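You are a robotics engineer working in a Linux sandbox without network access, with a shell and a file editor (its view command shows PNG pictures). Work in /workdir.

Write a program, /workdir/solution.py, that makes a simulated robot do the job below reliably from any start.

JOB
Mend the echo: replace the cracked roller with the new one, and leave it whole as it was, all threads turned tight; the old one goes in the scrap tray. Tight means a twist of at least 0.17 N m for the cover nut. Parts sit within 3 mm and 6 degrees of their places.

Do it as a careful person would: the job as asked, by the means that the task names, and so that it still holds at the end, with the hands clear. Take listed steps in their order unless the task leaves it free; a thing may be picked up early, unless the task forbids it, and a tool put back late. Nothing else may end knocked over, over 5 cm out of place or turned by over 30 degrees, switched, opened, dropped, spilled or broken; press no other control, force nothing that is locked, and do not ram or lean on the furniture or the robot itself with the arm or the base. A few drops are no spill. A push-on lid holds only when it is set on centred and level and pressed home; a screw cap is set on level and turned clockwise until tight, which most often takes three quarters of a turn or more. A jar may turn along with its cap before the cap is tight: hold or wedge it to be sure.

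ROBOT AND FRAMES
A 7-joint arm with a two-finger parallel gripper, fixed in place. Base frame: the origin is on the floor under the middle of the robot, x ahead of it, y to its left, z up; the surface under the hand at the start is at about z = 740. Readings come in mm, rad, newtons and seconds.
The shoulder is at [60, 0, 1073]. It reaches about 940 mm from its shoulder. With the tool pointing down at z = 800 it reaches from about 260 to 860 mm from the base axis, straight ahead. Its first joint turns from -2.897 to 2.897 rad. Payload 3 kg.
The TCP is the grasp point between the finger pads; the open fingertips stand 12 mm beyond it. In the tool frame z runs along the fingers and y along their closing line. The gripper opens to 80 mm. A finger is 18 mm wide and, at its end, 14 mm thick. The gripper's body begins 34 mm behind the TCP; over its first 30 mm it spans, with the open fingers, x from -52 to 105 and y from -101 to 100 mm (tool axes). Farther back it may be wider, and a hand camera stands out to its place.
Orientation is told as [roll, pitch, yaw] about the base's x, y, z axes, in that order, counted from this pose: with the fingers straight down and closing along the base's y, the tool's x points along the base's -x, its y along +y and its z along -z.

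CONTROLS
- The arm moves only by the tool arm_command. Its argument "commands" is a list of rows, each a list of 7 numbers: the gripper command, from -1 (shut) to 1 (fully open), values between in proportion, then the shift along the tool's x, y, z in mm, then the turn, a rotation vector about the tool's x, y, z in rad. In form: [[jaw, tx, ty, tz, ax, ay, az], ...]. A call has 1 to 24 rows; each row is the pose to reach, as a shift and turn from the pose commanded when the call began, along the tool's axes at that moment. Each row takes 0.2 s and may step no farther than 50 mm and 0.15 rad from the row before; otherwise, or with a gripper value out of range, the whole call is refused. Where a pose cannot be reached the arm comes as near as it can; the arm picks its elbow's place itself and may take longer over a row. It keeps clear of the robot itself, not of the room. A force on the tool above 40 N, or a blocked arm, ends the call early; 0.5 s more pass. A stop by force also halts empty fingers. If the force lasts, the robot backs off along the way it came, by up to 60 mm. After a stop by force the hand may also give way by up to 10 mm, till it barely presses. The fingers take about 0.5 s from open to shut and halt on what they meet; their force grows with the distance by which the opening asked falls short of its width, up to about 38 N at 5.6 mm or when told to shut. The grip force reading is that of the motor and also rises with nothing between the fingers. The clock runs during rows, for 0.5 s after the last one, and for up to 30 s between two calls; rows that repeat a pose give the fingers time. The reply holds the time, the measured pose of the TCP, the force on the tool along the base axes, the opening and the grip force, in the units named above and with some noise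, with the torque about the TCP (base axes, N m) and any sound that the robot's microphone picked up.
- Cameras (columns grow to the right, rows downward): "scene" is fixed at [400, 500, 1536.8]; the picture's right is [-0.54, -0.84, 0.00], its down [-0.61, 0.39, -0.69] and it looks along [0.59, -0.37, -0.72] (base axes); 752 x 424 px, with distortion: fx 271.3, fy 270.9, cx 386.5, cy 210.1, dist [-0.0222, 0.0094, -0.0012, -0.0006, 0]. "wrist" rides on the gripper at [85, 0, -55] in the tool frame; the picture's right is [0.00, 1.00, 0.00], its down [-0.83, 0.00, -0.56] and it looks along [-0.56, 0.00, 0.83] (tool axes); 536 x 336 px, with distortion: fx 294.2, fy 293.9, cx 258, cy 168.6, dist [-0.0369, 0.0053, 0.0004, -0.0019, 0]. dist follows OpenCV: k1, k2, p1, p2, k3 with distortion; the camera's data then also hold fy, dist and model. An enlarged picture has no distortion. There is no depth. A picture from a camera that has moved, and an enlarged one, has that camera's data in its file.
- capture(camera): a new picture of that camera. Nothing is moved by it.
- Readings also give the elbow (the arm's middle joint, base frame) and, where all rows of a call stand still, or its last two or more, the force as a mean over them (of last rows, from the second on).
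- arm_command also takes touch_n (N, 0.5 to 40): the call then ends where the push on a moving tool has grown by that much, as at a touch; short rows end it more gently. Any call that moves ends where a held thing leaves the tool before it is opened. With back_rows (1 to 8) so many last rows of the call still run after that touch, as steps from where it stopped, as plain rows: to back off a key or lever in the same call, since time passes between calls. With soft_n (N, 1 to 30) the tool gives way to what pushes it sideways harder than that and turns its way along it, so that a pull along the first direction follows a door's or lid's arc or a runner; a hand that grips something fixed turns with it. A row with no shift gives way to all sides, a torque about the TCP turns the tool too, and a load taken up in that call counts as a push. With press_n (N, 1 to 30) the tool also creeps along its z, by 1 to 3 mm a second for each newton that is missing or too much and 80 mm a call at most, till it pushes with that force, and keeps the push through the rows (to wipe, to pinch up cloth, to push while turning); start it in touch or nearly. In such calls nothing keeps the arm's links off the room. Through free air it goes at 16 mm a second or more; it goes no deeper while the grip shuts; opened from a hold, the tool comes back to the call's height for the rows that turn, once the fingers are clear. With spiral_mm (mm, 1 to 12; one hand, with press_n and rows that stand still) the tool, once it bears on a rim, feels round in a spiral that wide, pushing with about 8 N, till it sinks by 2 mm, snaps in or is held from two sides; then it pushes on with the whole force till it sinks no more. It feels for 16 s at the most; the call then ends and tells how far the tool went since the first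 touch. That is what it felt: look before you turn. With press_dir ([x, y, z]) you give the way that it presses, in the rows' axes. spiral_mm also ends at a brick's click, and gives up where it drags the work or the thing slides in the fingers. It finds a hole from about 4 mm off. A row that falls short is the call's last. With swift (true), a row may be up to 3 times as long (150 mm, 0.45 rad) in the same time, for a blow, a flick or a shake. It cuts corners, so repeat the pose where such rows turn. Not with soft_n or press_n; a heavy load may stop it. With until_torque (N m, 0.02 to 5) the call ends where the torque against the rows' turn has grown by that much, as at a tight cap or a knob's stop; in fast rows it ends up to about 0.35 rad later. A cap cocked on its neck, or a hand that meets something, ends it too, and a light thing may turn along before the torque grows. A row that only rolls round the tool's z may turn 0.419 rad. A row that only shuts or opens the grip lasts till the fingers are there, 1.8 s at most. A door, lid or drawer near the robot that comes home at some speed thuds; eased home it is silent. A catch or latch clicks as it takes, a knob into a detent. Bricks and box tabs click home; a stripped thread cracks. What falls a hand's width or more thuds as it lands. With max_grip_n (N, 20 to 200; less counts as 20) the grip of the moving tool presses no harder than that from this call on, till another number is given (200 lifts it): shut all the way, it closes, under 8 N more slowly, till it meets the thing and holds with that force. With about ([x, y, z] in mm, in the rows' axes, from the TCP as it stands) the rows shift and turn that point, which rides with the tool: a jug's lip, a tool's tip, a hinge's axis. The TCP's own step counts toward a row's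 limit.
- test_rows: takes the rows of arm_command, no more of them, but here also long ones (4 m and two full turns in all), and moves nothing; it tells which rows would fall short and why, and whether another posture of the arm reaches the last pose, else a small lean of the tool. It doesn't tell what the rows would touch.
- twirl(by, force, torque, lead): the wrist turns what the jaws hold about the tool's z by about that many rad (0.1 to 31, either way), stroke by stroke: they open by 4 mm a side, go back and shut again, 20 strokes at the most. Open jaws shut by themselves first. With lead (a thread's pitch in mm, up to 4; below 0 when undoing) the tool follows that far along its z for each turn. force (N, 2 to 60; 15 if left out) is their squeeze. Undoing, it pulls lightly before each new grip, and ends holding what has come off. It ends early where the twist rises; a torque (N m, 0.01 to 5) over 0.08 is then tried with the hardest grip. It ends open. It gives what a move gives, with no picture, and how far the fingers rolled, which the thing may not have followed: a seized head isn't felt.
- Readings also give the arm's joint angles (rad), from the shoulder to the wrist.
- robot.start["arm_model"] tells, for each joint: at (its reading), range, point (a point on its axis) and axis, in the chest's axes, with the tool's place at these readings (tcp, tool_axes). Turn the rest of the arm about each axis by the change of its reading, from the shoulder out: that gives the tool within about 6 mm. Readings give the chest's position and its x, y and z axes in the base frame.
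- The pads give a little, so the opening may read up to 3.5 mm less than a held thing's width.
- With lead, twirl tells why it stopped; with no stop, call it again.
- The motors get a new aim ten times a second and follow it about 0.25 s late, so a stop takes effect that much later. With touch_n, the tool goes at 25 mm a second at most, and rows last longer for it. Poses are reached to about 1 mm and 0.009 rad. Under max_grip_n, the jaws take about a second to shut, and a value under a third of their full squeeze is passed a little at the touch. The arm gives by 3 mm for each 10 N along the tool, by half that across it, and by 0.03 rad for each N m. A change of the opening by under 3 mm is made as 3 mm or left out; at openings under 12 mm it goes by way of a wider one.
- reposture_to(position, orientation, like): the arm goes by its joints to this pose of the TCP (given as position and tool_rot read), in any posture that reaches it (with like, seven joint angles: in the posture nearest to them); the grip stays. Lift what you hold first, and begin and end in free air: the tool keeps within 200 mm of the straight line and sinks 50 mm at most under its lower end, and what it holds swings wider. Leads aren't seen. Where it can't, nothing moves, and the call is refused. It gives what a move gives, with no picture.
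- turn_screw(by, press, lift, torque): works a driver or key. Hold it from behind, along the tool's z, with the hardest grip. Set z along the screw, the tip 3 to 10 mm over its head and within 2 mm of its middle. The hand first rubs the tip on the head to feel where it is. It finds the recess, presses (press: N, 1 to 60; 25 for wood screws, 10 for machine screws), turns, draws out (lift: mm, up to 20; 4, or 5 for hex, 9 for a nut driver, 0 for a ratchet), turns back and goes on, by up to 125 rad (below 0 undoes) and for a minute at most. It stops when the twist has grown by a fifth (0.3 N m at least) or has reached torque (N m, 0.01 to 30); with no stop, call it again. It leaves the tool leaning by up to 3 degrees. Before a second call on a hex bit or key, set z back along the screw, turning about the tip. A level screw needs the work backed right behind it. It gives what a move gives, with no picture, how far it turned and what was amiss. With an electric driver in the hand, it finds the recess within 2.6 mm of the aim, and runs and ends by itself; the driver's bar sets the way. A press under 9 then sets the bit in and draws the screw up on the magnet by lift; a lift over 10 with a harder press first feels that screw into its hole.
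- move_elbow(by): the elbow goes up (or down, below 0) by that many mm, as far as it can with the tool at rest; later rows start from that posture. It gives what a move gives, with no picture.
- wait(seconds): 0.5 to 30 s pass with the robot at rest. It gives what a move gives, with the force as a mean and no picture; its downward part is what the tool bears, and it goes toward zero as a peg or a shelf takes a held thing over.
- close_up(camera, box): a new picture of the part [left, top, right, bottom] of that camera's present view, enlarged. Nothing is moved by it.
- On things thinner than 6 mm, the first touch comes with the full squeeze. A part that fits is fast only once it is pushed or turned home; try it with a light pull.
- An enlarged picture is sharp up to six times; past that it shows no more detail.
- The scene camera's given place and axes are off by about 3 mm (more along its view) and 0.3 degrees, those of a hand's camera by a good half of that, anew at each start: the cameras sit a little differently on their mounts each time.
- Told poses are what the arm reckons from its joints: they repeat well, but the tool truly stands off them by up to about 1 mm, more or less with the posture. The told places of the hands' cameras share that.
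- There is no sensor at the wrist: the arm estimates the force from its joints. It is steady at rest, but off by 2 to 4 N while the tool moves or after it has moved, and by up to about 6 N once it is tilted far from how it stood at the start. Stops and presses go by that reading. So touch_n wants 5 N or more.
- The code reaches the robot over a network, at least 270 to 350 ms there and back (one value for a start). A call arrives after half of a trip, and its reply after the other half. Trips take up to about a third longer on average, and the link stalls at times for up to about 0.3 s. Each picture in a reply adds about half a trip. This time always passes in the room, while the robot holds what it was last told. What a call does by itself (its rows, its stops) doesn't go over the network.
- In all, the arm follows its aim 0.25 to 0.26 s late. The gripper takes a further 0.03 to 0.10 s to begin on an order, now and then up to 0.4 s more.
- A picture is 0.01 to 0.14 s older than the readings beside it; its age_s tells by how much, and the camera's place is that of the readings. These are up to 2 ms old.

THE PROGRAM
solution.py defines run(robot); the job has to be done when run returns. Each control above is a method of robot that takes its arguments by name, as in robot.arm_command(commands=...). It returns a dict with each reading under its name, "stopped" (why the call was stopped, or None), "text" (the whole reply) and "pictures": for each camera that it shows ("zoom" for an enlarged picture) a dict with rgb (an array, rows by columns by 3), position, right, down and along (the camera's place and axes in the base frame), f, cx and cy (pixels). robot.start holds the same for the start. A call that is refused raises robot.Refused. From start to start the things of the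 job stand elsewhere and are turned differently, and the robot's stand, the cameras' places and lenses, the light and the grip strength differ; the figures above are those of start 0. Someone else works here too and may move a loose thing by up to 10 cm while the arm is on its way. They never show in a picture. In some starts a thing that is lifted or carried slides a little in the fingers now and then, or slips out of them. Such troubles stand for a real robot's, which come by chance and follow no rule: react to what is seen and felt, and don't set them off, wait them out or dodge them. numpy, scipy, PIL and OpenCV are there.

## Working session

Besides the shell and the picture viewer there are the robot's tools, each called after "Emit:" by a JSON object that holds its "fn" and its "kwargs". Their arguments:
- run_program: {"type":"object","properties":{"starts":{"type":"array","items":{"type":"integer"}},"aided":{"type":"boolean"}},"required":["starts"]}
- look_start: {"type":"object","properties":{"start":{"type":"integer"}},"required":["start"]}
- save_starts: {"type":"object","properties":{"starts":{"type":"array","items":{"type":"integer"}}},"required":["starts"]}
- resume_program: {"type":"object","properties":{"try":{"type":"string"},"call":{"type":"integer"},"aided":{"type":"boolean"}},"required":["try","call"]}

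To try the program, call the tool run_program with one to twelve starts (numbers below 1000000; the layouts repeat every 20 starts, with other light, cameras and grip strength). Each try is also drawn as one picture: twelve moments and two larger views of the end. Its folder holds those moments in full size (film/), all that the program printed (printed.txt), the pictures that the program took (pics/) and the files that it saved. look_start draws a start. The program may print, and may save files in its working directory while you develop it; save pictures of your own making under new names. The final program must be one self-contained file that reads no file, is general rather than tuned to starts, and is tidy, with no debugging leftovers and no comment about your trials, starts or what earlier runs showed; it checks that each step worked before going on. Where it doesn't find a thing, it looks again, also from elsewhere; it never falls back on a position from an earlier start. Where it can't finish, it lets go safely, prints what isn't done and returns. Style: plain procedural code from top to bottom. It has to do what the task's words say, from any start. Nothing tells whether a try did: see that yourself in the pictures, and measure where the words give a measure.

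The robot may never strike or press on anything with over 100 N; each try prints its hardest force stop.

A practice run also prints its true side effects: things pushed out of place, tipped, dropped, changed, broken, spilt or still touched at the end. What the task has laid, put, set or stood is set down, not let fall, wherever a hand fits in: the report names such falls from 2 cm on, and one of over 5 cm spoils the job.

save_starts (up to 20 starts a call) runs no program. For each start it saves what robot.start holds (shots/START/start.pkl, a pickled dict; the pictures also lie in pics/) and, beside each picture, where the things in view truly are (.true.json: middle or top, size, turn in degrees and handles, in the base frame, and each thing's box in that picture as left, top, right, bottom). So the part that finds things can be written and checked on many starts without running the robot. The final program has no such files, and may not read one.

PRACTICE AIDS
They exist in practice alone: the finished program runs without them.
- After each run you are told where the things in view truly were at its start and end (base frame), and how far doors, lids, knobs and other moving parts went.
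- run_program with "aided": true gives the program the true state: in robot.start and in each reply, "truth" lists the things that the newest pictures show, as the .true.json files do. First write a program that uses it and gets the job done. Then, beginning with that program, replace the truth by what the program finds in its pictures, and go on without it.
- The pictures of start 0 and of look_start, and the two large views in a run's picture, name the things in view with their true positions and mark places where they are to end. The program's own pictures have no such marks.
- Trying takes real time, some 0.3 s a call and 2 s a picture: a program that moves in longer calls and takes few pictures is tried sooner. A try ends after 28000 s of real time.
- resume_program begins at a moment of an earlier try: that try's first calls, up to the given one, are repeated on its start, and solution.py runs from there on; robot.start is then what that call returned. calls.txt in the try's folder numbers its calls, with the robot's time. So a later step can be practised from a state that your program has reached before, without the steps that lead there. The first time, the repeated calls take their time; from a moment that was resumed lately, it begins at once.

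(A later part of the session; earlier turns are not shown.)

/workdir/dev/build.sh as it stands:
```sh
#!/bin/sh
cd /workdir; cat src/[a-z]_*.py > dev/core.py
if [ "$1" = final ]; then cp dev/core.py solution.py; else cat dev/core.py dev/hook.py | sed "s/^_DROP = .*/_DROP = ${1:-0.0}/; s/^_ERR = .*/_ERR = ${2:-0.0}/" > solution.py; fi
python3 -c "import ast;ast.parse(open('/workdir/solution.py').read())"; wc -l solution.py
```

```bash
cd /workdir && cat src/e_motion.py src/f_find.py
```

```text
# ---------------------------------------------------------------- the arm

def read(reply):
    S.reply, S.opening = reply, reply['gripper_width']
    S.position, S.angles = np.array(reply['position'], float), np.array(reply['tool_rot'], float)
    S.axes = euler_axes(S.angles) @ FINGERS_DOWN


def jaw_for(opening):
    return float(np.clip(opening / 40 - 1, -1, 1))


def note_hold(item, width):
    S.held, S.held_width = item, width
    S.held_middle, S.held_axes = (item.middle - S.position) @ S.axes * [1, 0, 1], S.axes.T @ item.axes


def note_release():
    item, S.held = S.held, None
    item.middle, item.axes = S.position + S.axes @ S.held_middle, S.axes @ S.held_axes
    return item


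def send(rows, **options):
    """Run rows and tell whether they ran to their end. Raises Setback if the held part is gone."""
    read(S.robot.arm_command(commands=np.array(rows, float).tolist(), **options))
    S.jaw, S.stopped = rows[-1][0], S.reply['stopped'] or ''
    S.heard += S.reply.get('heard') or ''
    if S.held is not None and (S.opening < S.held_width - 4 or 'left the tool' in S.stopped):
        item = note_release()
        item.lost = True
        raise Setback(f'the {item.name} slipped out of the fingers')
    return not S.stopped and 'out of reach' not in S.reply['text']


def set_grip(opening, **options):
    return send([[jaw_for(opening), 0, 0, 0, 0, 0, 0]], **options)


def line_to(target, yaw, pitch, step):
    """Poses from the present one to a target, turning the way that the wrist allows; yaw None keeps the turn."""
    start, end = np.r_[S.position, S.angles], np.r_[target, S.angles]
    if yaw is not None:
        turn = wrist_turn(yaw, target) - wrist_turn(start[5], start) + wrap(azimuth(target) - azimuth(start))
        end[3:] = 0.0, pitch, start[5] + turn
    count = max(np.linalg.norm((end - start)[:3]) / step, np.linalg.norm((end - start)[3:]) / 0.13)
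    return np.linspace(start, end, int(count) + 2)


def follow(poses, opening=None, **options):
    """Go through poses, each a position and three angles. Tells whether the hand got to the last."""
    jaw = S.jaw if opening is None else jaw_for(opening)
    for some in np.array_split(poses, (len(poses) + 21) // 22):
        turns = Rotation.from_matrix(S.axes.T @ euler_axes(some[:, 3:]) @ FINGERS_DOWN).as_rotvec()
        if not send([[jaw, *(pose[:3] - S.position) @ S.axes, *turn] for pose, turn in zip(some, turns)], **options):
            return False
    return True


def move(target, yaw=None, pitch=0.0, opening=None, step=40.0, **options):
    return follow(line_to(target, yaw, pitch, step)[1:], opening, **options)


def rise(z, **options):
    return move(at_height(S.position, z), **options)


def mind_elbow():
    """Bring the elbow back over the arm if it has wandered aside, which would take the first joint to its stop."""
    twist, side = abs(S.reply['joint angles'][2]), azimuth(S.position)
    with suppress(S.robot.Refused):
        if twist > 1.5:
            move(at_height(SHOULDER + 470 * heading(side)[:2], 1090.0), side)
            if S.position[2] > 1070:
                read(S.robot.reposture_to(position=S.position.tolist(), orientation=S.angles.tolist(),
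                                          like=[float(side), 0.0, 0.0, 2.1, 0.0, 1.0, 0.0]))
        elif twist > 0.6:
            read(S.robot.move_elbow(by=300))


def travel(target, yaw, pitch=0.0, opening=None):
    """Take the empty hand up, over and down to a pose."""
    z = max(TRAVEL_Z + 70 * max(abs(pitch), abs(S.angles[1])), target[2])
    if S.position[2] > z - 25 or rise(z):
        mind_elbow()
        if move(at_height(target, z), yaw, pitch, opening) and target[2] < z - 0.5:
            move(target, yaw, pitch)


def carry(target, yaw, pitch):
    """Bring the held part over a target, low over whatever lies on the way. A long turn is made at the lower end."""
    poses = line_to(at_height(target, S.position[2]), yaw, pitch, 22.0)
    index, way = np.arange(len(poses)), poses[-1, :2] - poses[0, :2]
    shares = np.minimum(index / (int(np.linalg.norm(way) / 22) + 1), 1)
    poses[:, :2] = poses[0, :2] + np.outer(shares if target[2] < S.position[2] else 1 - shares[::-1], way)
    ground = widened(np.maximum(height_map(), S.strangers), 8)
    slack = (0, 0, 10 if S.held.part is COVER else 0)
    load = np.vstack([S.held_middle + slack + surface_of(S.held.part, 6.0) @ S.held_axes.T,
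                      finger_points(S.opening), HAND_BODY])
    needed = np.array([11 - headroom(ground, at_height(pose, 0.0), load @ (euler_axes(pose[3:]) @ FINGERS_DOWN).T)
                       for pose in poses])
    needed[[0, -1]] = np.maximum(needed[[0, -1]], (S.position[2], target[2]))
    poses[:, 2] = (needed - 24 * np.maximum(abs(index[:, None] - index) - 1, 0)).max(1)
    if not follow(np.vstack([line_to(poses[0, :3], None, 0.0, 16.0)[1:], poses])):
        raise Setback(f'the hand was stopped on its way with the {S.held.name}')


def look():
    return view_of(S.robot.capture(camera='wrist')['pictures']['wrist'])


def look_closely(point, zoom):
    """An enlarged picture round a point."""
    known = S.first_view
    middle = project(known, known.position + known.axes @ S.axes.T @ (point - S.position))
    size = np.array(known.grey.shape[::-1])
    corner = np.clip(middle - size / zoom / 2, 0, size - size / zoom)
    box = [int(value) for value in (*corner, *(corner + size / zoom))]
    return view_of(S.robot.close_up(camera='wrist', box=box)['pictures']['zoom'])


def look_at(point, yaw, height, closely=False, opening=80.0):
    """Bring the camera's axis onto a point, with the TCP so much higher, and take a picture."""
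    travel(point + height * UP - (0.675 * height - 48) * heading(yaw), yaw, 0.0, opening)
    return look_closely(point, (height + 55) / 52) if closely else look()


def view_yaws(point):
    """Tool yaws for looking at a point from up to four sides, those first from which the echo does not hide it."""
    near, far = azimuth(point) + np.array([(0.8, -0.7), (2.3, -1.6)])
    hands = {yaw: point - 65 * heading(yaw) + HAND_BULK @ tool_axes(yaw).T for yaw in far}
    yaws = [*near, *(yaw for yaw in far if map_value(S.clutter_depth, hands[yaw]).max() < 125)]
    return sorted(yaws, key=lambda yaw: behind_echo(point + 300 * UP - 200 * heading(yaw), at_height(point, TABLE_Z)))


# ---------------------------------------------------------------- finding the echo, the tray and the new roller

def survey(angle, reach=490.0):
    angle = np.clip(angle, -1.4, 1.9)
    travel(at_height(SHOULDER + reach * heading(angle)[:2], 1070.0), angle, 0.33, 80.0)
    return look()


def find_echo(scene):
    """Find the echo, measure it and the hand camera's mounting, and return the views from high up."""
    hint = azimuth(deck_candidates([scene, S.first_view], 1)[0])
    for middle in (hint, azimuth(S.position), hint + 1.0, hint - 1.0):
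        views = [survey(middle + side) for side in (-0.4, 0.0, 0.4)]
        pose, share = find_deck(views)
        if share < 0.8:
            guess = deck_candidates(views, 1)[0]
            views.append(survey(azimuth(guess), np.clip(reach_of(guess) - 60, 380, 600)))
            pose, share = find_deck(views)
        if share > 0.72:
            break
    else:
        raise Unfinished('the echo was not found')
    S.echo = face_front(views, pose)
    S.cover_side = min((0.0, np.pi), key=lambda side: abs(wrist_turn(S.echo[2] + side, S.echo) - 0.6))
    for yaw, z, back in ((S.echo[2] + np.pi / 2, 980, 50), (azimuth(pose) + 2.35, 910, 50),
                         (azimuth(pose) + 0.8, 910, 40), (azimuth(pose) - 0.8, 910, 50)):
        travel(at_height(pose, z) - back * heading(yaw), yaw)
        views.append(look())
    if calibrate(views) < 0.55:
        raise Unfinished('the echo could not be measured')
    return views[:-3]


def check_echo(view):
    """Measure the echo anew in a view from nearby."""
    pose, share, _ = fit_edges([view], deck_outline, S.echo, (2, 2, 0.02), (8, 4, 2))
    if share < 0.4:
        rough, rough_share = find_deck([view])
        rough[2] = S.echo[2] + wrap(2 * (rough[2] - S.echo[2])) / 2
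        if rough_share > 0.6:
            pose, share, _ = fit_edges([view], deck_outline, rough, (2, 2, 0.02), (8, 4, 2))
    if share > 0.4:
        S.echo = pose


def look_over_echo():
    middle = on_echo((0, 0), DECK_Z)
    check_echo(look_at(middle, view_yaws(middle)[0], 190))


def map_room(views):
    """Map the table and find the tray. Returns the middle of the new roller."""
    for more in ((), ((0.8, 490), (-0.8, 490)), ((-0.4, 380), (0.4, 380), (0.4, 600), (-0.4, 600))):
        views = views + [survey(azimuth(S.echo) + side, reach) for side, reach in more]
        map_table(views)
        trays = [tray for tray in map(find_tray, views) if tray]
        middles = square_grid(S.echo, 600, 2.5, TABLE_Z + ROLLER.height / 2).reshape(-1, 3)
        middles = middles[map_value(S.on_table, middles) & (map_value(S.room, middles) < 1)
                          & (echo_distance(middles) > 10)]
        upright = np.broadcast_to(np.eye(3), (len(middles), 3, 3))
        scores = np.max([pose_scores([view], ROLLER, middles, upright, 1.9) for view in views], axis=0)
        if trays and scores.max() > 0.6:
            S.tray = max(trays, key=lambda tray: (tray.whole, tray.area)).pose
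            return middles[np.argmax(scores)]
    raise Unfinished('the new roller or the scrap tray was not found')


def check_tray():
    """Measure the tray anew from above."""
    for yaw in view_yaws(at_height(S.tray, TABLE_Z)):
        tray = find_tray(look_at(at_height(S.tray, TABLE_Z), yaw, 200))
        if tray:
            S.tray = tray.pose
            if tray.whole:
                return
    raise Setback('the scrap tray was not seen')


# ---------------------------------------------------------------- finding a part

def resting_poses(item, around, half, step):
    """Middles and axes of the ways in which a part can lie within half (mm) of a point."""
    part, ground = item.part, height_map(but=item)
    if part is COVER:
        yaws = yaw_of(item.axes) + np.arange(-half, half + 1, step) / 110
        choices = [euler_axes([(0, pitch, yaw) for pitch in np.linspace(-0.6, 0.6, 13)]) for yaw in yaws]
    else:
        ground = -widened(-ground, 4)
        yaws = np.arange(0, 2 * np.pi, np.pi / (12 if half < 30 else 6))
        choices = [euler_axes([(0, eighths * np.pi / 4, yaw)]) for eighths in range(3 if part is ROLLER else 5)
                   for yaw in (yaws if eighths % 4 else [0])]
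    spots, skin = square_grid(around, half, step, 0.0).reshape(-1, 3), surface_of(part, part.radius / 2)
    middles, axes = [], []
    for tips in choices:
        heights = np.array([-headroom(ground, spots, skin @ tip.T) for tip in tips])
        middles.append(spots + heights.min(0)[:, None] * UP)
        axes.append(tips[heights.argmin(0)])
    for z in np.linspace(part.seat, part.tip, 4)[:3]:
        if echo_offset(around, item.place) < 1.4 * half:
            middles.append([on_echo(item.place, z)])
            axes.append([seated_axes()])
    return np.vstack(middles), np.vstack(axes)


def is_leaning(part, axes):
    return part is not COVER and 0.3 < abs(axes[2, 2]) < 0.95


def likeliest(views, item, around, half, step, count):
    """The resting poses that the views confirm best, as scores, middles and axes, all well apart."""
    middles, axes = resting_poses(item, around, half, step)
    scores = pose_scores(views, item.part, middles, axes, 0.65 * step)
    scores *= 1 - 0.002 * np.minimum(np.linalg.norm((middles - item.middle)[:, :2], axis=-1), 120)
    scores[(reach_of(middles) > 830) | ~map_value(S.on_table, middles)] = 0
    for other in S.items:
        if other is not item and not other.lost and COVER not in (other.part, item.part):
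            scores[np.linalg.norm(middles - other.middle, axis=-1) < 11] = 0
    poses = []
    for _ in range(count):
        best = np.argmax(scores)
        poses.append((scores[best], middles[best], axes[best]))
        alike = (axes[:, :, 2] @ axes[best, :, 2] > 0.8) | (half > 30)
        scores[alike & (np.linalg.norm(middles - middles[best], axis=-1) < min(20, half / 2))] = 0
    return poses


def sliding(part, axes, reach):
    """The freedom of a part that keeps its height and its tilt."""
    turn = 0.05 if part is COVER else 0.3 * (abs(axes[2, 2]) < 0.97)
    return freedom_of(reach * np.eye(3)[:2], [turn * UP] if turn else [])


def is_other_roller(views, item, middle, axes):
    """Whether a roller is plainly not the one sought: the old one is brown where the new one is black."""
    points = middle + 0.85 * surface_of(ROLLER, 2.0)[None] @ axes.T
    colours = np.log(np.hstack([sample(view.rgb, project(view, points)) for view in views]) + 5.0)
    redness = np.median(colours[..., 0] - colours[..., 1])
    return redness < 0.22 if item.worn else redness > 0.42


def best_pose(views, item):
    """The score, middle and axes of the pose near a part's last one that two close views confirm best."""
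    part = item.part

    def slid(middle, axes, bonus=0.0):
        score, *pose = fit_pose(views, part, middle, axes, sliding(part, axes, 3), 0.7)
        return (score + bonus - 0.07 * is_leaning(part, axes), *pose)

    fits = [slid(item.middle, item.axes, 0.05 * (not item.lost))]
    if fits[0][0] > 0.7 and not item.lost and part is not COVER:
        return fits[0]
    fits += [slid(middle, axes) for _, middle, axes in likeliest(views, item, item.middle, 16, 2.0, 5)]
    for _, middle, axes in sorted(fits, key=lambda fit: -fit[0])[:2]:
        turns = axes.T * [[0.4], [0.1], [0.04]] if part is COVER else 0.5 * axes.T[:2]
        for over in (1, -1) if part in (NUT, CAP) else (1,):
            score, *pose = fit_pose(views, part, middle, axes * (1, over, over), freedom_of(5 * np.eye(3), turns), 0.7)
            fits.append((score - 0.07, *pose))
    return max(fits, key=lambda fit: fit[0])


def locate(item):
    """Look at a part closely from two sides and note how it lies. Tells whether it is there."""
    part, point = item.part, item.middle
    height = max(TRAVEL_Z - point[2], 150 if part is COVER else 75)
    views = [look_at(point, yaw, height, part is not COVER) for yaw in view_yaws(point)[:2]]
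    score, middle, axes = best_pose(views, item)
    if score < LEAST_SCORE or len(misses_near(item, middle)) > 4:
        return False
    if part is ROLLER and is_other_roller(views, item, middle, axes):
        return False
    item.middle, item.axes, item.lost = middle, axes, False
    return True


def search(item):
    """Look for a part round where it was last, and then farther off."""
    last, axes, item.lost = item.middle, item.axes, True
    for offset in [np.zeros(3)] + [200 * heading(azimuth(last) + k * np.pi / 3) for k in (3, 2, 4, 1, 5, 0)]:
        around = at_height(last + offset, map_value(widened(height_map(), 30), last + offset).clip(0, DECK_Z))
        if not (map_value(S.on_table, around) and 300 < reach_of(around) < 820):
            continue
        views = [look_at(around, yaw, 170) for yaw in view_yaws(around)]
        if echo_distance(around) < 0:
            check_echo(views[0])
        item.middle, item.axes = last, axes
        guesses = likeliest(views, item, around, 120, 4.0 if item.part is COVER else 3.0, 5)
        for score, item.middle, item.axes in guesses:
            if score > 0.6 * LEAST_SCORE and locate(item):
                return
    item.middle, item.axes = last, axes
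    raise Missing(f'the {item.name} was not found')


def find(item):
    """Note how a part lies now. If it seems a little off its pin, it may be the echo that has shifted."""
    if item.lost or not locate(item):
        search(item)
    if 2 < echo_offset(item.middle, item.place) < 14:
        look_over_echo()


def inspect_held():
    """Measure how the held part sits between the fingers. A shift along the line of sight is the least sure."""
    part, (x, y, z) = S.held.part, S.axes.T
    middle, axes = S.position + S.axes @ S.held_middle, S.axes @ S.held_axes
    if part is COVER:
        view, freedom = look(), freedom_of([3 * y, 12 * x, 20 * z], [0.15 * y])
    else:
        view, freedom = look_closely(middle, 3), freedom_of([3 * y, 7 * x, 7 * z], [0.3 * y])
    score, seen_middle, seen_axes = fit_pose([view], part, middle, axes, freedom, 0.4)
    step = np.r_[(seen_middle - middle) @ S.axes, Rotation.from_matrix(seen_axes @ axes.T).as_rotvec() @ S.axes]
    step[1] = 0.0
    sight = np.r_[unit((middle - eye_of(view)) @ S.axes), 0, 0, 0]
    across = step - (step @ sight) * sight
    if score > (0.2 if part is COVER else 0.4):
        has_slid = np.linalg.norm(across * [1, 1, 1, 20, 20, 20]) > 1.5 or abs(step @ sight) > 5
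        S.held_middle, S.held_axes = nudged(S.held_middle, S.held_axes, step if has_slid else across / 2)
```

```bash
cd /workdir && cat src/g_job.py; cat dev/hook.py
```

```text
# ---------------------------------------------------------------- where a part is

def on_pin(item):
    """Whether a part sits on its stud or spindle, at whatever height."""
    turned = item.part is COVER and abs(np.sin(yaw_of(item.axes) - S.echo[2])) > 0.04
    return (echo_offset(item.middle, item.place) < 5 and not turned
            and item.middle[2] < item.part.tip and abs(item.axes[2, 2]) > 0.97)


def is_fitted(item):
    return item.fast and on_pin(item) and abs(item.middle[2] - item.part.seat) < 3


def is_off(item):
    """Whether a nut is off its stud and off the cover."""
    return not on_pin(item) and item.middle[2] < COVER.seat


def is_aside(item):
    """Whether a part waits on its spot on the deck or lies on the table."""
    if item.spot and echo_offset(item.middle, item.spot) < 8:
        return item.axes[2, 2] > 0.97
    return echo_distance(item.middle + surface_of(item.part, 6.0) @ item.axes.T, knobs=0).min() > -3


def in_tray(item):
    inside = (item.middle - at_height(S.tray, TABLE_Z)) @ turn_z(S.tray[2])
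    return abs(inside[:2]).max() < 42 and inside[2] < 24


def is_scrapped(item):
    check_tray()
    return in_tray(item)


# ---------------------------------------------------------------- taking and setting down

def lower_round(tcp, yaw, pitch):
    """Bring the open fingers down round a part."""
    move(tcp + 20 * UP, yaw, pitch, touch_n=10)
    move(tcp, yaw, pitch, step=2.5, touch_n=8)
    if np.linalg.norm(S.position - tcp) > 4:
        raise Setback('the fingers met something on their way down')


def aim_at(item, yaw, height, opening):
    """Take a last look from over a part and note its exact place."""
    part = item.part
    view = look_at(item.middle, yaw, height, part is not COVER, opening)
    score, middle, axes = fit_pose([view], part, item.middle, item.axes, sliding(part, item.axes, 4), 0.5)
    if on_pin(item):
        check_echo(view if part is COVER else look())
        item.middle = on_echo(item.place, item.middle[2])
    elif score < 0.7 * LEAST_SCORE:
        raise Setback(f'the {item.name} is not where it was')
    else:
        item.middle, item.axes = middle, axes


def align_held():
    """The pads have turned the held part till its sides lie along them."""
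    if S.held_width == S.held.part.width:
        up = unit(S.held_axes[:, 2] * [1, 0, 1])
        S.held_axes = np.stack([np.cross((0, 1, 0), up), (0, 1, 0), up], -1)


def pressing(force):
    return dict(press_n=force, press_dir=(-UP @ S.axes).tolist())


def drag(item):
    """Slide the cover into the open with the fingertips on its top."""
    shift, tcp, yaw, pitch = choose_drag(item)
    travel(tcp + 100 * UP, yaw, pitch, 60)
    if move(tcp + 10 * UP, yaw, pitch, touch_n=10):
        move(tcp - 5 * UP, yaw, pitch, touch_n=6)
        move(S.position + shift, step=8, **pressing(7))
        item.middle = item.middle + shift
    rise(TRAVEL_Z)


def grasp(item):
    grip, old_yaw = choose_grasp(item), yaw_of(item.axes)
    if grip.cost >= RULED_OUT and item.part is COVER and item.middle[2] < TABLE_Z + 15:
        drag(item)
        raise Setback('there was no room to take the head cover')
    item.misses.append((item.middle, grip.yaw, grip.pitch))
    aim_at(item, grip.yaw, 160 if grip.pitch else 130 if item.part is COVER else 72, grip.opening)
    tcp, yaw = item.middle + grip.offset, grip.yaw + wrap(yaw_of(item.axes) - old_yaw)
    if grip.pitch:
        travel(tcp + 120 * UP, yaw, grip.pitch)
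    else:
        move(tcp + 60 * UP, yaw)
    lower_round(tcp, yaw, grip.pitch)
    send([[jaw, 0, 0, 0, 0, 0, 0] for jaw in (jaw_for(grip.span - 2), -1)], max_grip_n=item.part.squeeze)
    if not grip.width - 3 < S.opening < grip.span + 3:
        raise Setback(f'the fingers missed the {item.name}')
    item.misses.clear()
    note_hold(item, grip.width)
    align_held()
    if not rise(S.position[2] + 15, step=6, touch_n=35 if item.part is CAP else 12):
        note_release()
        raise Setback(f'the {item.name} does not come loose')


def let_go():
    note_release()
    set_grip(S.opening + 10)
    rise(max(TRAVEL_Z, S.position[2] + 40))


def set_down(tcp, yaw, pitch):
    """Lower the held part till it stands, and let go."""
    item = S.held
    carry(tcp + 10 * UP, yaw, pitch)
    if move(tcp + 7 * UP, yaw, pitch, touch_n=7):
        move(tcp - 6 * UP * (abs(pitch) < 0.3), yaw, pitch, step=1.5, touch_n=6)
    floor = tcp[2] + (S.axes @ S.held_middle)[2]
    let_go()
    item.middle[2] = floor


def level_pitch():
    """The tool's pitch at which the held part is upright, or None if it is held too askew for that."""
    pitch = levelling_pitch(S.held.part, S.held_axes)
    if abs(pitch) > 0.15 or S.held_width != S.held.part.width:
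        return None
    return pitch if abs(pitch) > 0.03 else 0.0


def set_aside():
    """Stand the held part on its spot on the deck, or on the table, as upright as the hand can."""
    item, pitch = S.held, level_pitch()
    if item.spot and pitch is not None and map_value(widened(height_map(), 16), on_echo(item.spot, 0.0)) < 813:
        yaw = S.echo[2] + np.pi / 2
        return set_down(resting_tcps(on_echo(item.spot, 0.0), DECK_Z, yaw, pitch), yaw, pitch)
    cost, *pose = table_place()
    if cost >= RULED_OUT:
        raise Unfinished(f'there is no room on the table for the {item.name}')
    return set_down(*pose)


def scrap():
    set_down(*tray_place()[1:])


# ---------------------------------------------------------------- the nuts

def nut_tcp(item):
    return at_height(item.middle, NUT.seat + 5 * (1 - min(item.strokes / THREAD_STROKES, 1)) + NUT.grip)


def first_yaw(item, sense):
    """The tool's yaw at which a stroke begins; sense 1 tightens."""
    return azimuth(on_echo(item.place, 0.0)) + 0.3 + sense * np.pi / 2


def stroke(sense, sink=0.0, **options):
    """Shut the fingers on a nut and turn it half a turn."""
    turns = [[-1, 0, 0, sink, 0, 0, sense * np.pi * k / 8] for k in (1, 2, 3, 4, 5, 6, 7, 8, 8)]
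    shutting = [[jaw_for(NUT.width - 2), 0, 0, 0, 0, 0, 0], [-1, 0, 0, sink, 0, 0, 0]]
    done = send(shutting + turns, max_grip_n=NUT.squeeze, **options)
    if done and abs(S.opening - NUT.width) > 3:
        raise Setback('the fingers missed the cover nut')
    return done


def swing_back(item, sense):
    """Let go of the nut, which has drawn the hand towards its axis, and turn back to the start of a stroke."""
    if echo_offset(S.position, item.place) > 6:
        raise Setback('the cover nut is not on its stud')
    item.middle = at_height((item.middle + S.position) / 2, item.middle[2])
    jaw, tcp, yaw = jaw_for(NUT.width + 9), nut_tcp(item), first_yaw(item, sense)
    turn = wrist_turn(S.angles[2], tcp) - wrist_turn(yaw, tcp)
    send([[jaw, 0, 0, 0, 0, 0, angle] for angle in np.linspace(0, turn, int(abs(turn) / 0.4) + 2)])
    move(tcp, yaw)


def unscrew(item):
    """Turn a nut till a light pull lifts it off its stud."""
    yaw = first_yaw(item, -1)
    aim_at(item, yaw, 72, NUT.width + 10)
    lower_round(nut_tcp(item), yaw, 0.0)
    for _ in range(2 * THREAD_STROKES):
        if stroke(-1):
            item.strokes = max(item.strokes - 1, 0)
            item.middle = nut_tcp(item) - NUT.grip * UP
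            if item.strokes == 0:
                note_hold(item, NUT.width)
                if rise(S.position[2] + 5, touch_n=7):
                    return
                S.held = None
        swing_back(item, -1)
    raise Setback('the cover nut does not come off')


def tighten(item):
    """Run a nut down till its twist has stopped the hand three times, then as far on as the grip can turn it."""
    stops, is_tight = 0, False
    for _ in range(3 * THREAD_STROKES):
        start = S.angles[2]
        if item.strokes < THREAD_STROKES:
            item.strokes += stroke(1, sink=1.0 * (item.strokes < 2))
        elif stops == 3:
            is_tight = stroke(1)
        elif not stroke(1, until_torque=0.22):
            stops += 'torque' in S.stopped and abs(wrap(start - S.angles[2])) < 1.4
        swing_back(item, 1)
        if is_tight:
            return
    raise Setback('the cover nut does not get tight')


# ---------------------------------------------------------------- fitting a part

def fitting_yaw(item):
    if item.part is COVER:
        return yaw_of(seated_axes())
    return first_yaw(item, 1) if item.part is NUT else S.echo[2] + np.pi / 2


def tcp_over_pin(item, z, pitch):
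    return on_echo(item.place, z) - tool_axes(fitting_yaw(item), pitch) @ S.held_middle


def slide_on(item, pitch):
    """Lower the held part over its pin, feeling for it where needed. Tells whether it went all the way."""
    part, yaw = item.part, fitting_yaw(item)
    end = tcp_over_pin(item, part.seat + 5 * (part is NUT), pitch)
    for z in (part.tip + 7, part.tip + 3):
        move(tcp_over_pin(item, z, pitch), yaw, pitch, touch_n=8)
    S.heard = ''
    if move(end + 4 * UP, yaw, pitch, touch_n=6):
        move(end - 4 * UP, yaw, pitch, step=1.5, touch_n=6)
    if S.position[2] > end[2] + 2 and part is not CAP:
        send([[-1, 0, 0, 0, 0, 0, 0]] * 10, **pressing(8))
    if S.position[2] > end[2] + 2 or part is CAP:
        send([[-1, 0, 0, 0, 0, 0, 0]] * 4, spiral_mm=4, **pressing(12 if part is CAP else 8))
    off = S.position - end
    return np.linalg.norm(off[:2]) < 5 and -4.5 < off[2] < 2.5 and (part is not CAP or 'snap' in S.heard)


def fit():
    """Put the held part in its place on the echo; one that is held askew is first stood on the table."""
    item = S.held
    for _ in range(3):
        pitch = level_pitch()
        if pitch is None:
            break
        carry(tcp_over_pin(item, item.part.tip + 10, pitch), fitting_yaw(item), pitch)
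        if item.part is not COVER:
            check_echo(look())
        inspect_held()
        pitch = level_pitch()
        if pitch is not None and slide_on(item, pitch):
            if item.part is NUT:
                note_release().middle = on_echo(item.place, NUT.seat)
                tighten(item)
                rise(TRAVEL_Z)
            else:
                let_go()
            item.middle, item.axes, item.fast = on_echo(item.place, item.part.seat), seated_axes(), True
            return
    set_aside()


# ---------------------------------------------------------------- the job

def back_off():
    """Get the hand clear after a setback, standing down what it still holds."""
    if S.held is not None:
        set_aside()
    else:
        set_grip(min(S.opening + 10, 80))
        rise(max(TRAVEL_Z, S.position[2]))


def take_stock():
    """After a setback, see how the echo and its cover stand now."""
    look_over_echo()
    for item in S.items:
        if item.part is COVER:
            find(item)


def bring(item, is_done, put):
    """Take a part and put it somewhere, over and over, till it is seen to be there."""
    troubled = False
    for _ in range(16):
        try:
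            if troubled:
                troubled = False
                back_off()
                take_stock()
            find(item)
            if is_done(item):
                return
            item.fast = False
            if item.part is NUT and on_pin(item):
                unscrew(item)
            else:
                grasp(item)
            put()
        except (Setback, S.robot.Refused) as reason:
            print(f'Trying again: {reason}')
            troubled = True
    raise Unfinished(f'the {item.name} could not be put in its place')


def take_cover_off(cover, nuts):
    for nut in nuts:
        try:
            bring(nut, is_off, set_aside)
        except Missing:
            if nut.fast:
                raise
            print('A cover nut is out of sight; it may lie under the cover.')
    for item in (cover, *nuts):
        if item.lost or not is_aside(item):
            bring(item, is_aside, set_aside)


def put_cover_on(cover, nuts):
    """Fit the cover and its nuts, and begin anew if the cover has left its place meanwhile."""
    for _ in range(3):
        bring(cover, is_fitted, fit)
        for nut in nuts:
            bring(nut, lambda item: is_fitted(item) or not is_fitted(cover), fit)
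        find(cover)
        if all(map(is_fitted, (cover, *nuts))):
            return
        take_cover_off(cover, nuts)
    raise Unfinished('the head cover does not stay in its place')


def mend():
    views = find_echo(view_of(S.robot.start['pictures']['scene'], on_hand=False))
    new_middle = map_room(views)
    nuts = [new_item('cover nut', NUT, stud, spot) for stud, spot in zip(STUDS, NUT_SPOTS)]
    cover = new_item('head cover', COVER, COVER_MIDDLE)
    cap = new_item('roller cap', CAP, SPINDLE, CAP_SPOT)
    old = new_item('cracked roller', ROLLER, SPINDLE, worn=True)
    new = new_item('new roller', ROLLER, SPINDLE)
    new.middle = new_middle
    S.items = [*nuts, cover, cap, old, new]
    map_strangers()
    take_cover_off(cover, nuts)
    bring(cap, is_aside, set_aside)
    bring(old, is_scrapped, scrap)
    bring(new, is_fitted, fit)
    bring(cap, is_fitted, fit)
    put_cover_on(cover, nuts)
    bring(old, is_scrapped, scrap)


def withdraw():
    """Stand down whatever is still held, in the tray if nowhere else, and take the hand clear."""
    for put in (set_aside, set_aside, scrap):
        if S.held is not None:
            with suppress(Setback, Unfinished, S.robot.Refused):
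                put()
    with suppress(Setback, Unfinished, S.robot.Refused):
        back_off()
        rise(1000.0)


def run(robot):
    S.robot, S.items, S.held, S.mount, S.heard = robot, [], None, np.zeros(6), ''
    read(robot.start)
    S.jaw, S.first_view = jaw_for(S.opening), view_of(robot.start['pictures']['wrist'])
    try:
        mend()
        print('The new roller is in, the echo is closed and the cracked roller is in the scrap tray.')
    except Exception as reason:
        undone = [item.name for item in S.items if not (in_tray if item.worn else is_fitted)(item)]
        print(f'Not done: {reason}. Not in place:', ', '.join(undone) if S.items else 'both rollers')
    withdraw()


# ======== development hook ========
import pickle as _pickle, builtins as _b, sys as _sys, traceback as _tb
np.set_printoptions(precision=2, suppress=True, linewidth=200)
_LOG, _TXT = [], []
_DROP = 0.0
_RNG = np.random.default_rng()
def print(*a):
    _TXT.append(f"[{len(_LOG)} t={S.reply['time']}] " + ' '.join(str(x) for x in a))
class _Spy:
    def __init__(self, robot): self._r = robot; self.start = robot.start; self.Refused = robot.Refused
    def __getattr__(self, name):
        def call(**kw):
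            f = _sys._getframe(1); stack = []
            while f and f.f_code.co_name != 'run': stack += [f.f_code.co_name] * (f.f_code.co_name != 'outer'); f = f.f_back
            if name == 'arm_command' and 'carry' in stack and len(kw['commands']) > 3 and not hasattr(S.held, 'hit') and _RNG.random() < _DROP:
                S.held.hit = 1
                rows = kw['commands']; k = int(_RNG.integers(0, len(rows) - 1)); j = jaw_for(S.opening + 9)
                kw = dict(kw, commands=rows[:k] + [[j] + q[1:] for q in rows[k:k + 2]] + [[j] + rows[k + 1][1:]] * 2 + [[-1] + rows[k + 1][1:]] * 6)
                kw['commands'] = kw['commands'][:24]
                print('   INJECT', S.held.name, k, len(rows))
                r = self._r.arm_command(**kw)
                if r['gripper_width'] > S.held_width - 4: r = self._r.arm_command(commands=[[-1, 0, 0, 0, 0, 0, 0]])
            else:
                r = getattr(self._r, name)(**kw)
            e = dict(name=name, kw=kw, reply=dict(r), stack=stack[::-1])
            if name in ('capture', 'close_up'):
                e['state'] = dict(position=S.position, axes=S.axes, opening=S.opening, mount=np.array(S.mount), echo=getattr(S, 'echo', None),
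                    held=getattr(S.held, 'name', None), held_middle=getattr(S, 'held_middle', None), tray=getattr(S, 'tray', None), held_axes=getattr(S, 'held_axes', None),
                    items=[dict(vars(i), part=None, middle=np.array(i.middle)) for i in getattr(S, 'items', [])])
            _LOG.append(e)
            if r.get('stopped') and 'as much as was asked' not in str(r['stopped']) or r.get('heard') or 'out of reach' in r.get('text', ''):
                print('   !!', '>'.join(stack[::-1][1:]), str(r.get('stopped'))[:110], r.get('heard'), r.get('position'), 'REACH' * ('out of reach' in r['text']))
            return r
        return call
def _wrap(name, before, after):
    inner = globals()[name]
    def outer(*a, **k):
        b = before(*a, **k) if before else None
        r = inner(*a, **k)
        print('  ' + name, *after(r, b, *a, **k))
        return r
    globals()[name] = outer
_tilt = lambda axes: round(np.degrees(np.arccos(np.clip(axes[2, 2], -1, 1))))
_wrap('best_pose', None, lambda r, b, views, item: (item.name, round(r[0], 2), r[1], r[1] - item.middle, 'tilt', _tilt(r[2])))
_wrap('calibrate', None, lambda r, b, views: (S.echo, S.mount, r))
_wrap('check_echo', lambda v: S.echo, lambda r, b, v: ((S.echo - b) * [1, 1, 57.3],))
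_wrap('choose_grasp', None, lambda r, b, item: (item.name, round(r.cost, 1), r.offset, round(wrist_turn(r.yaw, item.middle), 2), r.pitch, round(r.span), r.width))
_wrap('choose_place', None, lambda r, b, *a: (S.held.name, round(r[0], 1), r[1], round(wrist_turn(r[2], r[1]), 2), round(r[3], 2)))
_wrap('inspect_held', lambda: S.held_middle, lambda r, b: (S.held.name, S.held_middle - b))
_wrap('slide_on', None, lambda r, b, item, pitch: (item.name, r, S.position - tcp_over_pin(item, item.part.seat + 5 * (item.part is NUT), pitch), pitch))
_wrap('likeliest', None, lambda r, b, views, item, around, half, *a: (item.name, half, *[f"| {g[0]:.2f} {g[1].round()} {g[2][2, 2]:.1f}" for g in r if half > 30]))
_ERR = 0.0
_slide = slide_on
def slide_on(item, pitch):
    if _ERR:
        e = _RNG.uniform(0.3, 1) * _ERR * heading(_RNG.uniform(0, 7)); S.echo = S.echo + e; print('   ERR', e)
    return _slide(item, pitch)
_mend = mend
def mend():
    try: _mend()
    except Exception:
        _TXT.append(_tb.format_exc()); raise
_run = run
def run(robot):
    try:
        _run(_Spy(robot))
    except Exception:
        _TXT.append(_tb.format_exc())
    open('log.txt', 'w').write('\n'.join(_TXT) + '\n')
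    _pickle.dump(dict(log=_LOG, start=robot.start), open('log.pkl', 'wb'))
    _b.print(_TXT[-1][-300:] if _TXT else '')
```

```bash
cd /workdir && dev/build.sh final && awk 'length>120' solution.py | wc -l && (python3 -m pyflakes solution.py 2>&1 | head) ; grep -n "truth\|open(" solution.py; cp solution.py solution_final_a.py
```

```text
1517 solution.py
0
python3.13: No module named pyflakes
```

Emit:
{"fn": "run_program", "kwargs": {"starts": [200,201,202,203,204,205,206,207,208,209,210,211], "aided": false}}

```text
start 200: the program ran to its end; ended at 1087 s after 481 calls; force stops 0; side effects: none; picture: runs/039_start200/film.png
truly, at the start (base frame, mm): tape echo middle [600.0, 324.0, 794.0], turned -20.0 degrees; new roller middle [575.0, 16.0, 747.0], turned 74.0 degrees; head cover middle [593.0, 305.0, 826.0], turned -20.0 degrees; cover nut middle [501.0, 338.0, 844.0], turned -20.0 degrees; cover nut middle [685.0, 272.0, 844.0], turned -20.0 degrees; scrap tray top [728.0, 113.0, 744.0], turned -87.0 degrees
truly, at the end (base frame, mm): tape echo middle [598.0, 322.0, 794.0], turned -19.0 degrees; new roller middle [626.0, 292.0, 811.0], turned 119.0 degrees; head cover middle [593.0, 304.0, 826.0], turned -19.0 degrees; cover nut middle [500.0, 337.0, 844.0], turned -56.0 degrees; cover nut middle [684.0, 271.0, 844.0], turned -46.0 degrees; cracked roller middle [733.0, 110.0, 751.0], turned -42.0 degrees; scrap tray top [728.0, 113.0, 744.0], turned -87.0 degrees; scrap tray middle [728.0, 113.0, 753.0], turned -87.0 degrees
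Trying again: the fingers met something on their way down
The new roller is in, the echo is closed and the cracked roller is in the scrap tray.

start 201: the program ran to its end; ended at 1142 s after 517 calls; force stops 0; side effects: none; picture: runs/039_start201/film.png
truly, at the start (base frame, mm): tape echo middle [631.0, 260.0, 794.0], turned -34.0 degrees; new roller middle [574.0, 113.0, 747.0], turned -79.0 degrees; head cover middle [620.0, 244.0, 826.0], turned -34.0 degrees; cover nut middle [539.0, 299.0, 844.0], turned -34.0 degrees; cover nut middle [701.0, 189.0, 844.0], turned -34.0 degrees; scrap tray top [799.0, 99.0, 744.0], turned -45.0 degrees; caddy middle [293.0, 434.0, 766.0], turned -45.0 degrees
truly, at the end (base frame, mm): tape echo middle [629.0, 259.0, 794.0], turned -35.0 degrees; head cover middle [619.0, 243.0, 826.0], turned -35.0 degrees; cover nut middle [538.0, 299.0, 844.0], turned -66.0 degrees; cover nut middle [699.0, 187.0, 844.0], turned 109.0 degrees; cracked roller middle [809.0, 93.0, 751.0], turned -128.0 degrees; scrap tray top [799.0, 99.0, 744.0], turned -45.0 degrees; scrap tray middle [799.0, 99.0, 753.0], turned -45.0 degrees; echo leaflet middle [874.0, 389.0, 873.0], turned -41.0 degrees
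Trying again: the head cover slipped out of the fingers
Trying again: there was no room to take the head cover
Trying again: the cover nut slipped out of the fingers
The new roller is in, the echo is closed and the cracked roller is in the scrap tray.

start 202: the program ran to its end; ended at 1159 s after 521 calls; force stops 0; side effects: none; picture: runs/039_start202/film.png
truly, at the start (base frame, mm): tape echo middle [621.0, 154.0, 794.0], turned -44.0 degrees; new roller middle [504.0, 99.0, 747.0], turned -32.0 degrees; head cover middle [607.0, 140.0, 826.0], turned -44.0 degrees; cover nut middle [537.0, 209.0, 844.0], turned -44.0 degrees; cover nut middle [677.0, 72.0, 844.0], turned -44.0 degrees; scrap tray top [799.0, 28.0, 744.0], turned -45.0 degrees; caddy middle [293.0, 363.0, 766.0], turned -45.0 degrees; head cleaner bottle middle [269.0, 573.0, 780.0], turned -45.0 degrees; caddy leaflet middle [526.0, 696.0, 873.0], turned -45.0 degrees; swab tube middle [187.0, 661.0, 780.0], turned -45.0 degrees; duster middle [127.0, 560.0, 756.0], its own corners [[36.0, 632.0, 742.0], [56.0, 527.0, 741.0], [134.0, 435.0, 741.0], [180.0, 603.0, 741.0]], 29% lying open
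truly, at the end (base frame, mm): tape echo middle [619.0, 154.0, 794.0], turned -44.0 degrees; head cover middle [606.0, 139.0, 826.0], turned -44.0 degrees; cover nut middle [536.0, 208.0, 844.0], turned -77.0 degrees; cover nut middle [676.0, 71.0, 844.0], turned -56.0 degrees; cracked roller middle [798.0, 35.0, 751.0], turned 37.0 degrees; scrap tray top [799.0, 28.0, 744.0], turned -45.0 degrees; scrap tray middle [799.0, 28.0, 753.0], turned -45.0 degrees; echo leaflet middle [854.0, 318.0, 873.0], turned -35.0 degrees
Trying again: the cover nut slipped out of the fingers
The new roller is in, the echo is closed and the cracked roller is in the scrap tray.

start 203: the program ran to its end; ended at 1022 s after 472 calls; force stops 0; side effects: none; picture: runs/039_start203/film.png
truly, at the start (base frame, mm): tape echo middle [528.0, 130.0, 794.0], turned -52.0 degrees; new roller middle [676.0, 237.0, 747.0], turned 88.0 degrees; head cover middle [512.0, 118.0, 826.0], turned -52.0 degrees; cover nut middle [452.0, 195.0, 844.0], turned -52.0 degrees; cover nut middle [573.0, 41.0, 844.0], turned -52.0 degrees; scrap tray top [799.0, 99.0, 744.0], turned -45.0 degrees; caddy middle [293.0, 434.0, 766.0], turned -45.0 degrees; head cleaner bottle middle [269.0, 643.0, 780.0], turned -45.0 degrees
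truly, at the end (base frame, mm): tape echo middle [527.0, 130.0, 794.0], turned -51.0 degrees; head cover middle [511.0, 118.0, 826.0], turned -51.0 degrees; cover nut middle [451.0, 194.0, 844.0], turned 72.0 degrees; cover nut middle [573.0, 41.0, 844.0], turned 92.0 degrees; cracked roller middle [802.0, 103.0, 751.0], turned -60.0 degrees; scrap tray top [799.0, 99.0, 744.0], turned -45.0 degrees; scrap tray middle [799.0, 99.0, 753.0], turned -45.0 degrees; echo leaflet middle [822.0, 388.0, 873.0], turned -41.0 degrees
Trying again: the new roller slipped out of the fingers
The new roller is in, the echo is closed and the cracked roller is in the scrap tray.

start 204: the program ran to its end; ended at 948 s after 438 calls; force stops 1, the hardest at 40 N; side effects: none; picture: runs/039_start204/film.png
truly, at the start (base frame, mm): tape echo middle [585.0, 65.0, 794.0], turned -52.0 degrees; new roller middle [657.0, 274.0, 747.0], turned -77.0 degrees; head cover middle [570.0, 53.0, 826.0], turned -52.0 degrees; cover nut middle [509.0, 130.0, 844.0], turned -52.0 degrees; cover nut middle [630.0, -24.0, 844.0], turned -52.0 degrees; scrap tray top [749.0, 196.0, 744.0], turned 141.0 degrees
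truly, at the end (base frame, mm): tape echo middle [584.0, 65.0, 794.0], turned -52.0 degrees; head cover middle [569.0, 53.0, 826.0], turned -52.0 degrees; cover nut middle [508.0, 130.0, 844.0], turned -84.0 degrees; cover nut middle [629.0, -24.0, 844.0], turned 92.0 degrees; cracked roller middle [751.0, 200.0, 751.0], turned -53.0 degrees; scrap tray top [749.0, 196.0, 744.0], turned 141.0 degrees; scrap tray middle [749.0, 196.0, 753.0], turned 141.0 degrees; echo leaflet middle [885.0, 403.0, 873.0], turned -48.0 degrees
The new roller is in, the echo is closed and the cracked roller is in the scrap tray.

start 205: the program ran to its end; ended at 969 s after 447 calls; force stops 0; side effects: none; picture: runs/039_start205/film.png
truly, at the start (base frame, mm): tape echo middle [616.0, 295.0, 794.0], turned -45.0 degrees; new roller middle [509.0, 153.0, 747.0], turned 70.0 degrees; head cover middle [602.0, 282.0, 826.0], turned -45.0 degrees; cover nut middle [533.0, 351.0, 844.0], turned -45.0 degrees; cover nut middle [671.0, 212.0, 844.0], turned -45.0 degrees; scrap tray top [834.0, 134.0, 744.0], turned -45.0 degrees
truly, at the end (base frame, mm): tape echo middle [615.0, 295.0, 794.0], turned -45.0 degrees; head cover middle [602.0, 281.0, 826.0], turned -45.0 degrees; cover nut middle [532.0, 351.0, 844.0], turned 79.0 degrees; cover nut middle [670.0, 211.0, 844.0], turned -29.0 degrees; cracked roller middle [832.0, 134.0, 751.0], turned -60.0 degrees; scrap tray top [835.0, 134.0, 744.0], turned -45.0 degrees; scrap tray middle [835.0, 134.0, 753.0], turned -45.0 degrees; echo leaflet middle [870.0, 391.0, 873.0], turned -48.0 degrees
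Trying again: the cover nut slipped out of the fingers
The new roller is in, the echo is closed and the cracked roller is in the scrap tray.

start 206: the program ran to its end; ended at 1105 s after 485 calls; force stops 0; side effects: none; picture: runs/039_start206/film.png
truly, at the start (base frame, mm): tape echo middle [536.0, 388.0, 794.0], turned -1.0 degrees; new roller middle [564.0, 141.0, 747.0], turned -152.0 degrees; head cover middle [535.0, 369.0, 826.0], turned -1.0 degrees; cover nut middle [437.0, 371.0, 844.0], turned -1.0 degrees; cover nut middle [633.0, 367.0, 844.0], turned -1.0 degrees; scrap tray top [693.0, 205.0, 744.0], turned -45.0 degrees; caddy middle [187.0, 540.0, 766.0], turned -45.0 degrees; head cleaner bottle middle [163.0, 750.0, 780.0], turned -45.0 degrees; duster middle [21.0, 737.0, 756.0], its own corners [[-70.0, 809.0, 742.0], [-50.0, 704.0, 741.0], [28.0, 612.0, 741.0], [74.0, 780.0, 741.0]], 29% lying open
truly, at the end (base frame, mm): tape echo middle [535.0, 387.0, 794.0], turned -1.0 degrees; new roller middle [570.0, 366.0, 811.0], turned -170.0 degrees; head cover middle [534.0, 367.0, 826.0], turned -1.0 degrees; cover nut middle [436.0, 370.0, 844.0], turned 153.0 degrees; cover nut middle [632.0, 365.0, 844.0], turned -25.0 degrees; cracked roller middle [693.0, 210.0, 751.0], turned 0.0 degrees; scrap tray top [693.0, 205.0, 744.0], turned -45.0 degrees; scrap tray middle [693.0, 205.0, 753.0], turned -45.0 degrees
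Trying again: the cover nut slipped out of the fingers
Trying again: the fingers missed the new roller
The new roller is in, the echo is closed and the cracked roller is in the scrap tray.

start 207: the program ran to its end; ended at 919 s after 441 calls; force stops 0; side effects: none; picture: runs/039_start207/film.png
truly, at the start (base frame, mm): tape echo middle [461.0, 182.0, 794.0], turned -42.0 degrees; new roller middle [331.0, 336.0, 747.0], turned -138.0 degrees; head cover middle [448.0, 168.0, 826.0], turned -42.0 degrees; cover nut middle [375.0, 233.0, 844.0], turned -42.0 degrees; cover nut middle [521.0, 102.0, 844.0], turned -42.0 degrees; scrap tray top [533.0, 371.0, 744.0], turned 173.0 degrees
truly, at the end (base frame, mm): tape echo middle [460.0, 181.0, 794.0], turned -42.0 degrees; head cover middle [447.0, 166.0, 826.0], turned -42.0 degrees; cover nut middle [374.0, 232.0, 844.0], turned 85.0 degrees; cracked roller middle [534.0, 375.0, 751.0], turned 129.0 degrees; scrap tray top [533.0, 371.0, 744.0], turned 173.0 degrees; scrap tray middle [533.0, 371.0, 753.0], turned 173.0 degrees; echo leaflet middle [775.0, 487.0, 873.0], turned -51.0 degrees; caddy middle [222.0, 505.0, 766.0], turned -45.0 degrees
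The new roller is in, the echo is closed and the cracked roller is in the scrap tray.

start 208: the program ran to its end; ended at 919 s after 433 calls; force stops 0; side effects: none; picture: runs/039_start208/film.png
truly, at the start (base frame, mm): tape echo middle [661.0, 388.0, 794.0], turned -67.0 degrees; new roller middle [471.0, 246.0, 747.0], turned 109.0 degrees; head cover middle [643.0, 380.0, 826.0], turned -67.0 degrees; cover nut middle [604.0, 470.0, 844.0], turned -67.0 degrees; cover nut middle [682.0, 291.0, 844.0], turned -67.0 degrees; scrap tray top [785.0, 184.0, 744.0], turned 16.0 degrees
truly, at the end (base frame, mm): tape echo middle [660.0, 388.0, 794.0], turned -66.0 degrees; head cover middle [642.0, 380.0, 826.0], turned -67.0 degrees; cover nut middle [603.0, 470.0, 844.0], turned 39.0 degrees; cover nut middle [681.0, 290.0, 844.0], turned -103.0 degrees; cracked roller middle [799.0, 192.0, 751.0], turned -59.0 degrees; scrap tray top [785.0, 184.0, 744.0], turned 16.0 degrees; scrap tray middle [785.0, 184.0, 753.0], turned 16.0 degrees
The new roller is in, the echo is closed and the cracked roller is in the scrap tray.

start 209: the program ran to its end; ended at 986 s after 458 calls; force stops 0; side effects: none; picture: runs/039_start209/film.png
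truly, at the start (base frame, mm): tape echo middle [525.0, 142.0, 794.0], turned -42.0 degrees; new roller middle [617.0, 290.0, 747.0], turned 86.0 degrees; head cover middle [512.0, 128.0, 826.0], turned -42.0 degrees; cover nut middle [439.0, 193.0, 844.0], turned -42.0 degrees; cover nut middle [585.0, 63.0, 844.0], turned -42.0 degrees; scrap tray top [522.0, 387.0, 744.0], turned 138.0 degrees; caddy middle [222.0, 505.0, 766.0], turned -45.0 degrees
truly, at the end (base frame, mm): tape echo middle [523.0, 141.0, 794.0], turned -41.0 degrees; head cover middle [510.0, 126.0, 826.0], turned -41.0 degrees; cracked roller middle [521.0, 393.0, 751.0], turned -12.0 degrees; scrap tray top [522.0, 388.0, 744.0], turned 138.0 degrees; scrap tray middle [522.0, 388.0, 753.0], turned 138.0 degrees; echo leaflet middle [786.0, 512.0, 873.0], turned -46.0 degrees; caddy middle [222.0, 505.0, 766.0], turned -45.0 degrees
The new roller is in, the echo is closed and the cracked roller is in the scrap tray.

start 210: the program ran to its end; ended at 999 s after 460 calls; force stops 0; side effects: none; picture: runs/039_start210/film.png
truly, at the start (base frame, mm): tape echo middle [545.0, 135.0, 794.0], turned -24.0 degrees; new roller middle [442.0, 293.0, 747.0], turned -52.0 degrees; head cover middle [537.0, 117.0, 826.0], turned -24.0 degrees; cover nut middle [447.0, 157.0, 844.0], turned -24.0 degrees; cover nut middle [626.0, 78.0, 844.0], turned -24.0 degrees; cracked roller middle [569.0, 103.0, 811.0], turned -24.0 degrees; scrap tray top [799.0, 28.0, 744.0], turned -45.0 degrees
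truly, at the end (base frame, mm): tape echo middle [543.0, 134.0, 794.0], turned -24.0 degrees; head cover middle [536.0, 117.0, 826.0], turned -24.0 degrees; cover nut middle [446.0, 156.0, 844.0], turned 105.0 degrees; cover nut middle [625.0, 77.0, 844.0], turned -44.0 degrees; cracked roller middle [803.0, 32.0, 751.0], turned -60.0 degrees; scrap tray top [800.0, 28.0, 744.0], turned -45.0 degrees; scrap tray middle [800.0, 28.0, 753.0], turned -45.0 degrees; echo leaflet middle [817.0, 288.0, 873.0], turned -41.0 degrees
The new roller is in, the echo is closed and the cracked roller is in the scrap tray.

start 211: the program ran to its end; ended at 1028 s after 476 calls; force stops 0; side effects: none; picture: runs/039_start211/film.png
truly, at the start (base frame, mm): tape echo middle [490.0, 226.0, 794.0], turned -42.0 degrees; new roller middle [370.0, 405.0, 747.0], turned 34.0 degrees; head cover middle [477.0, 211.0, 826.0], turned -42.0 degrees; cover nut middle [405.0, 277.0, 844.0], turned -42.0 degrees; cover nut middle [550.0, 146.0, 844.0], turned -42.0 degrees; scrap tray top [693.0, 134.0, 744.0], turned -45.0 degrees; scrap tray middle [693.0, 134.0, 753.0], turned -45.0 degrees
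truly, at the end (base frame, mm): tape echo middle [489.0, 224.0, 794.0], turned -42.0 degrees; head cover middle [476.0, 209.0, 826.0], turned -42.0 degrees; cover nut middle [403.0, 275.0, 844.0], turned 92.0 degrees; cover nut middle [548.0, 143.0, 844.0], turned -82.0 degrees; cracked roller middle [699.0, 136.0, 751.0], turned 30.0 degrees; scrap tray top [693.0, 134.0, 744.0], turned -45.0 degrees; scrap tray middle [693.0, 134.0, 753.0], turned -45.0 degrees; echo leaflet middle [715.0, 430.0, 873.0], turned -57.0 degrees
Trying again: the cover nut slipped out of the fingers
The new roller is in, the echo is closed and the cracked roller is in the scrap tray.
```

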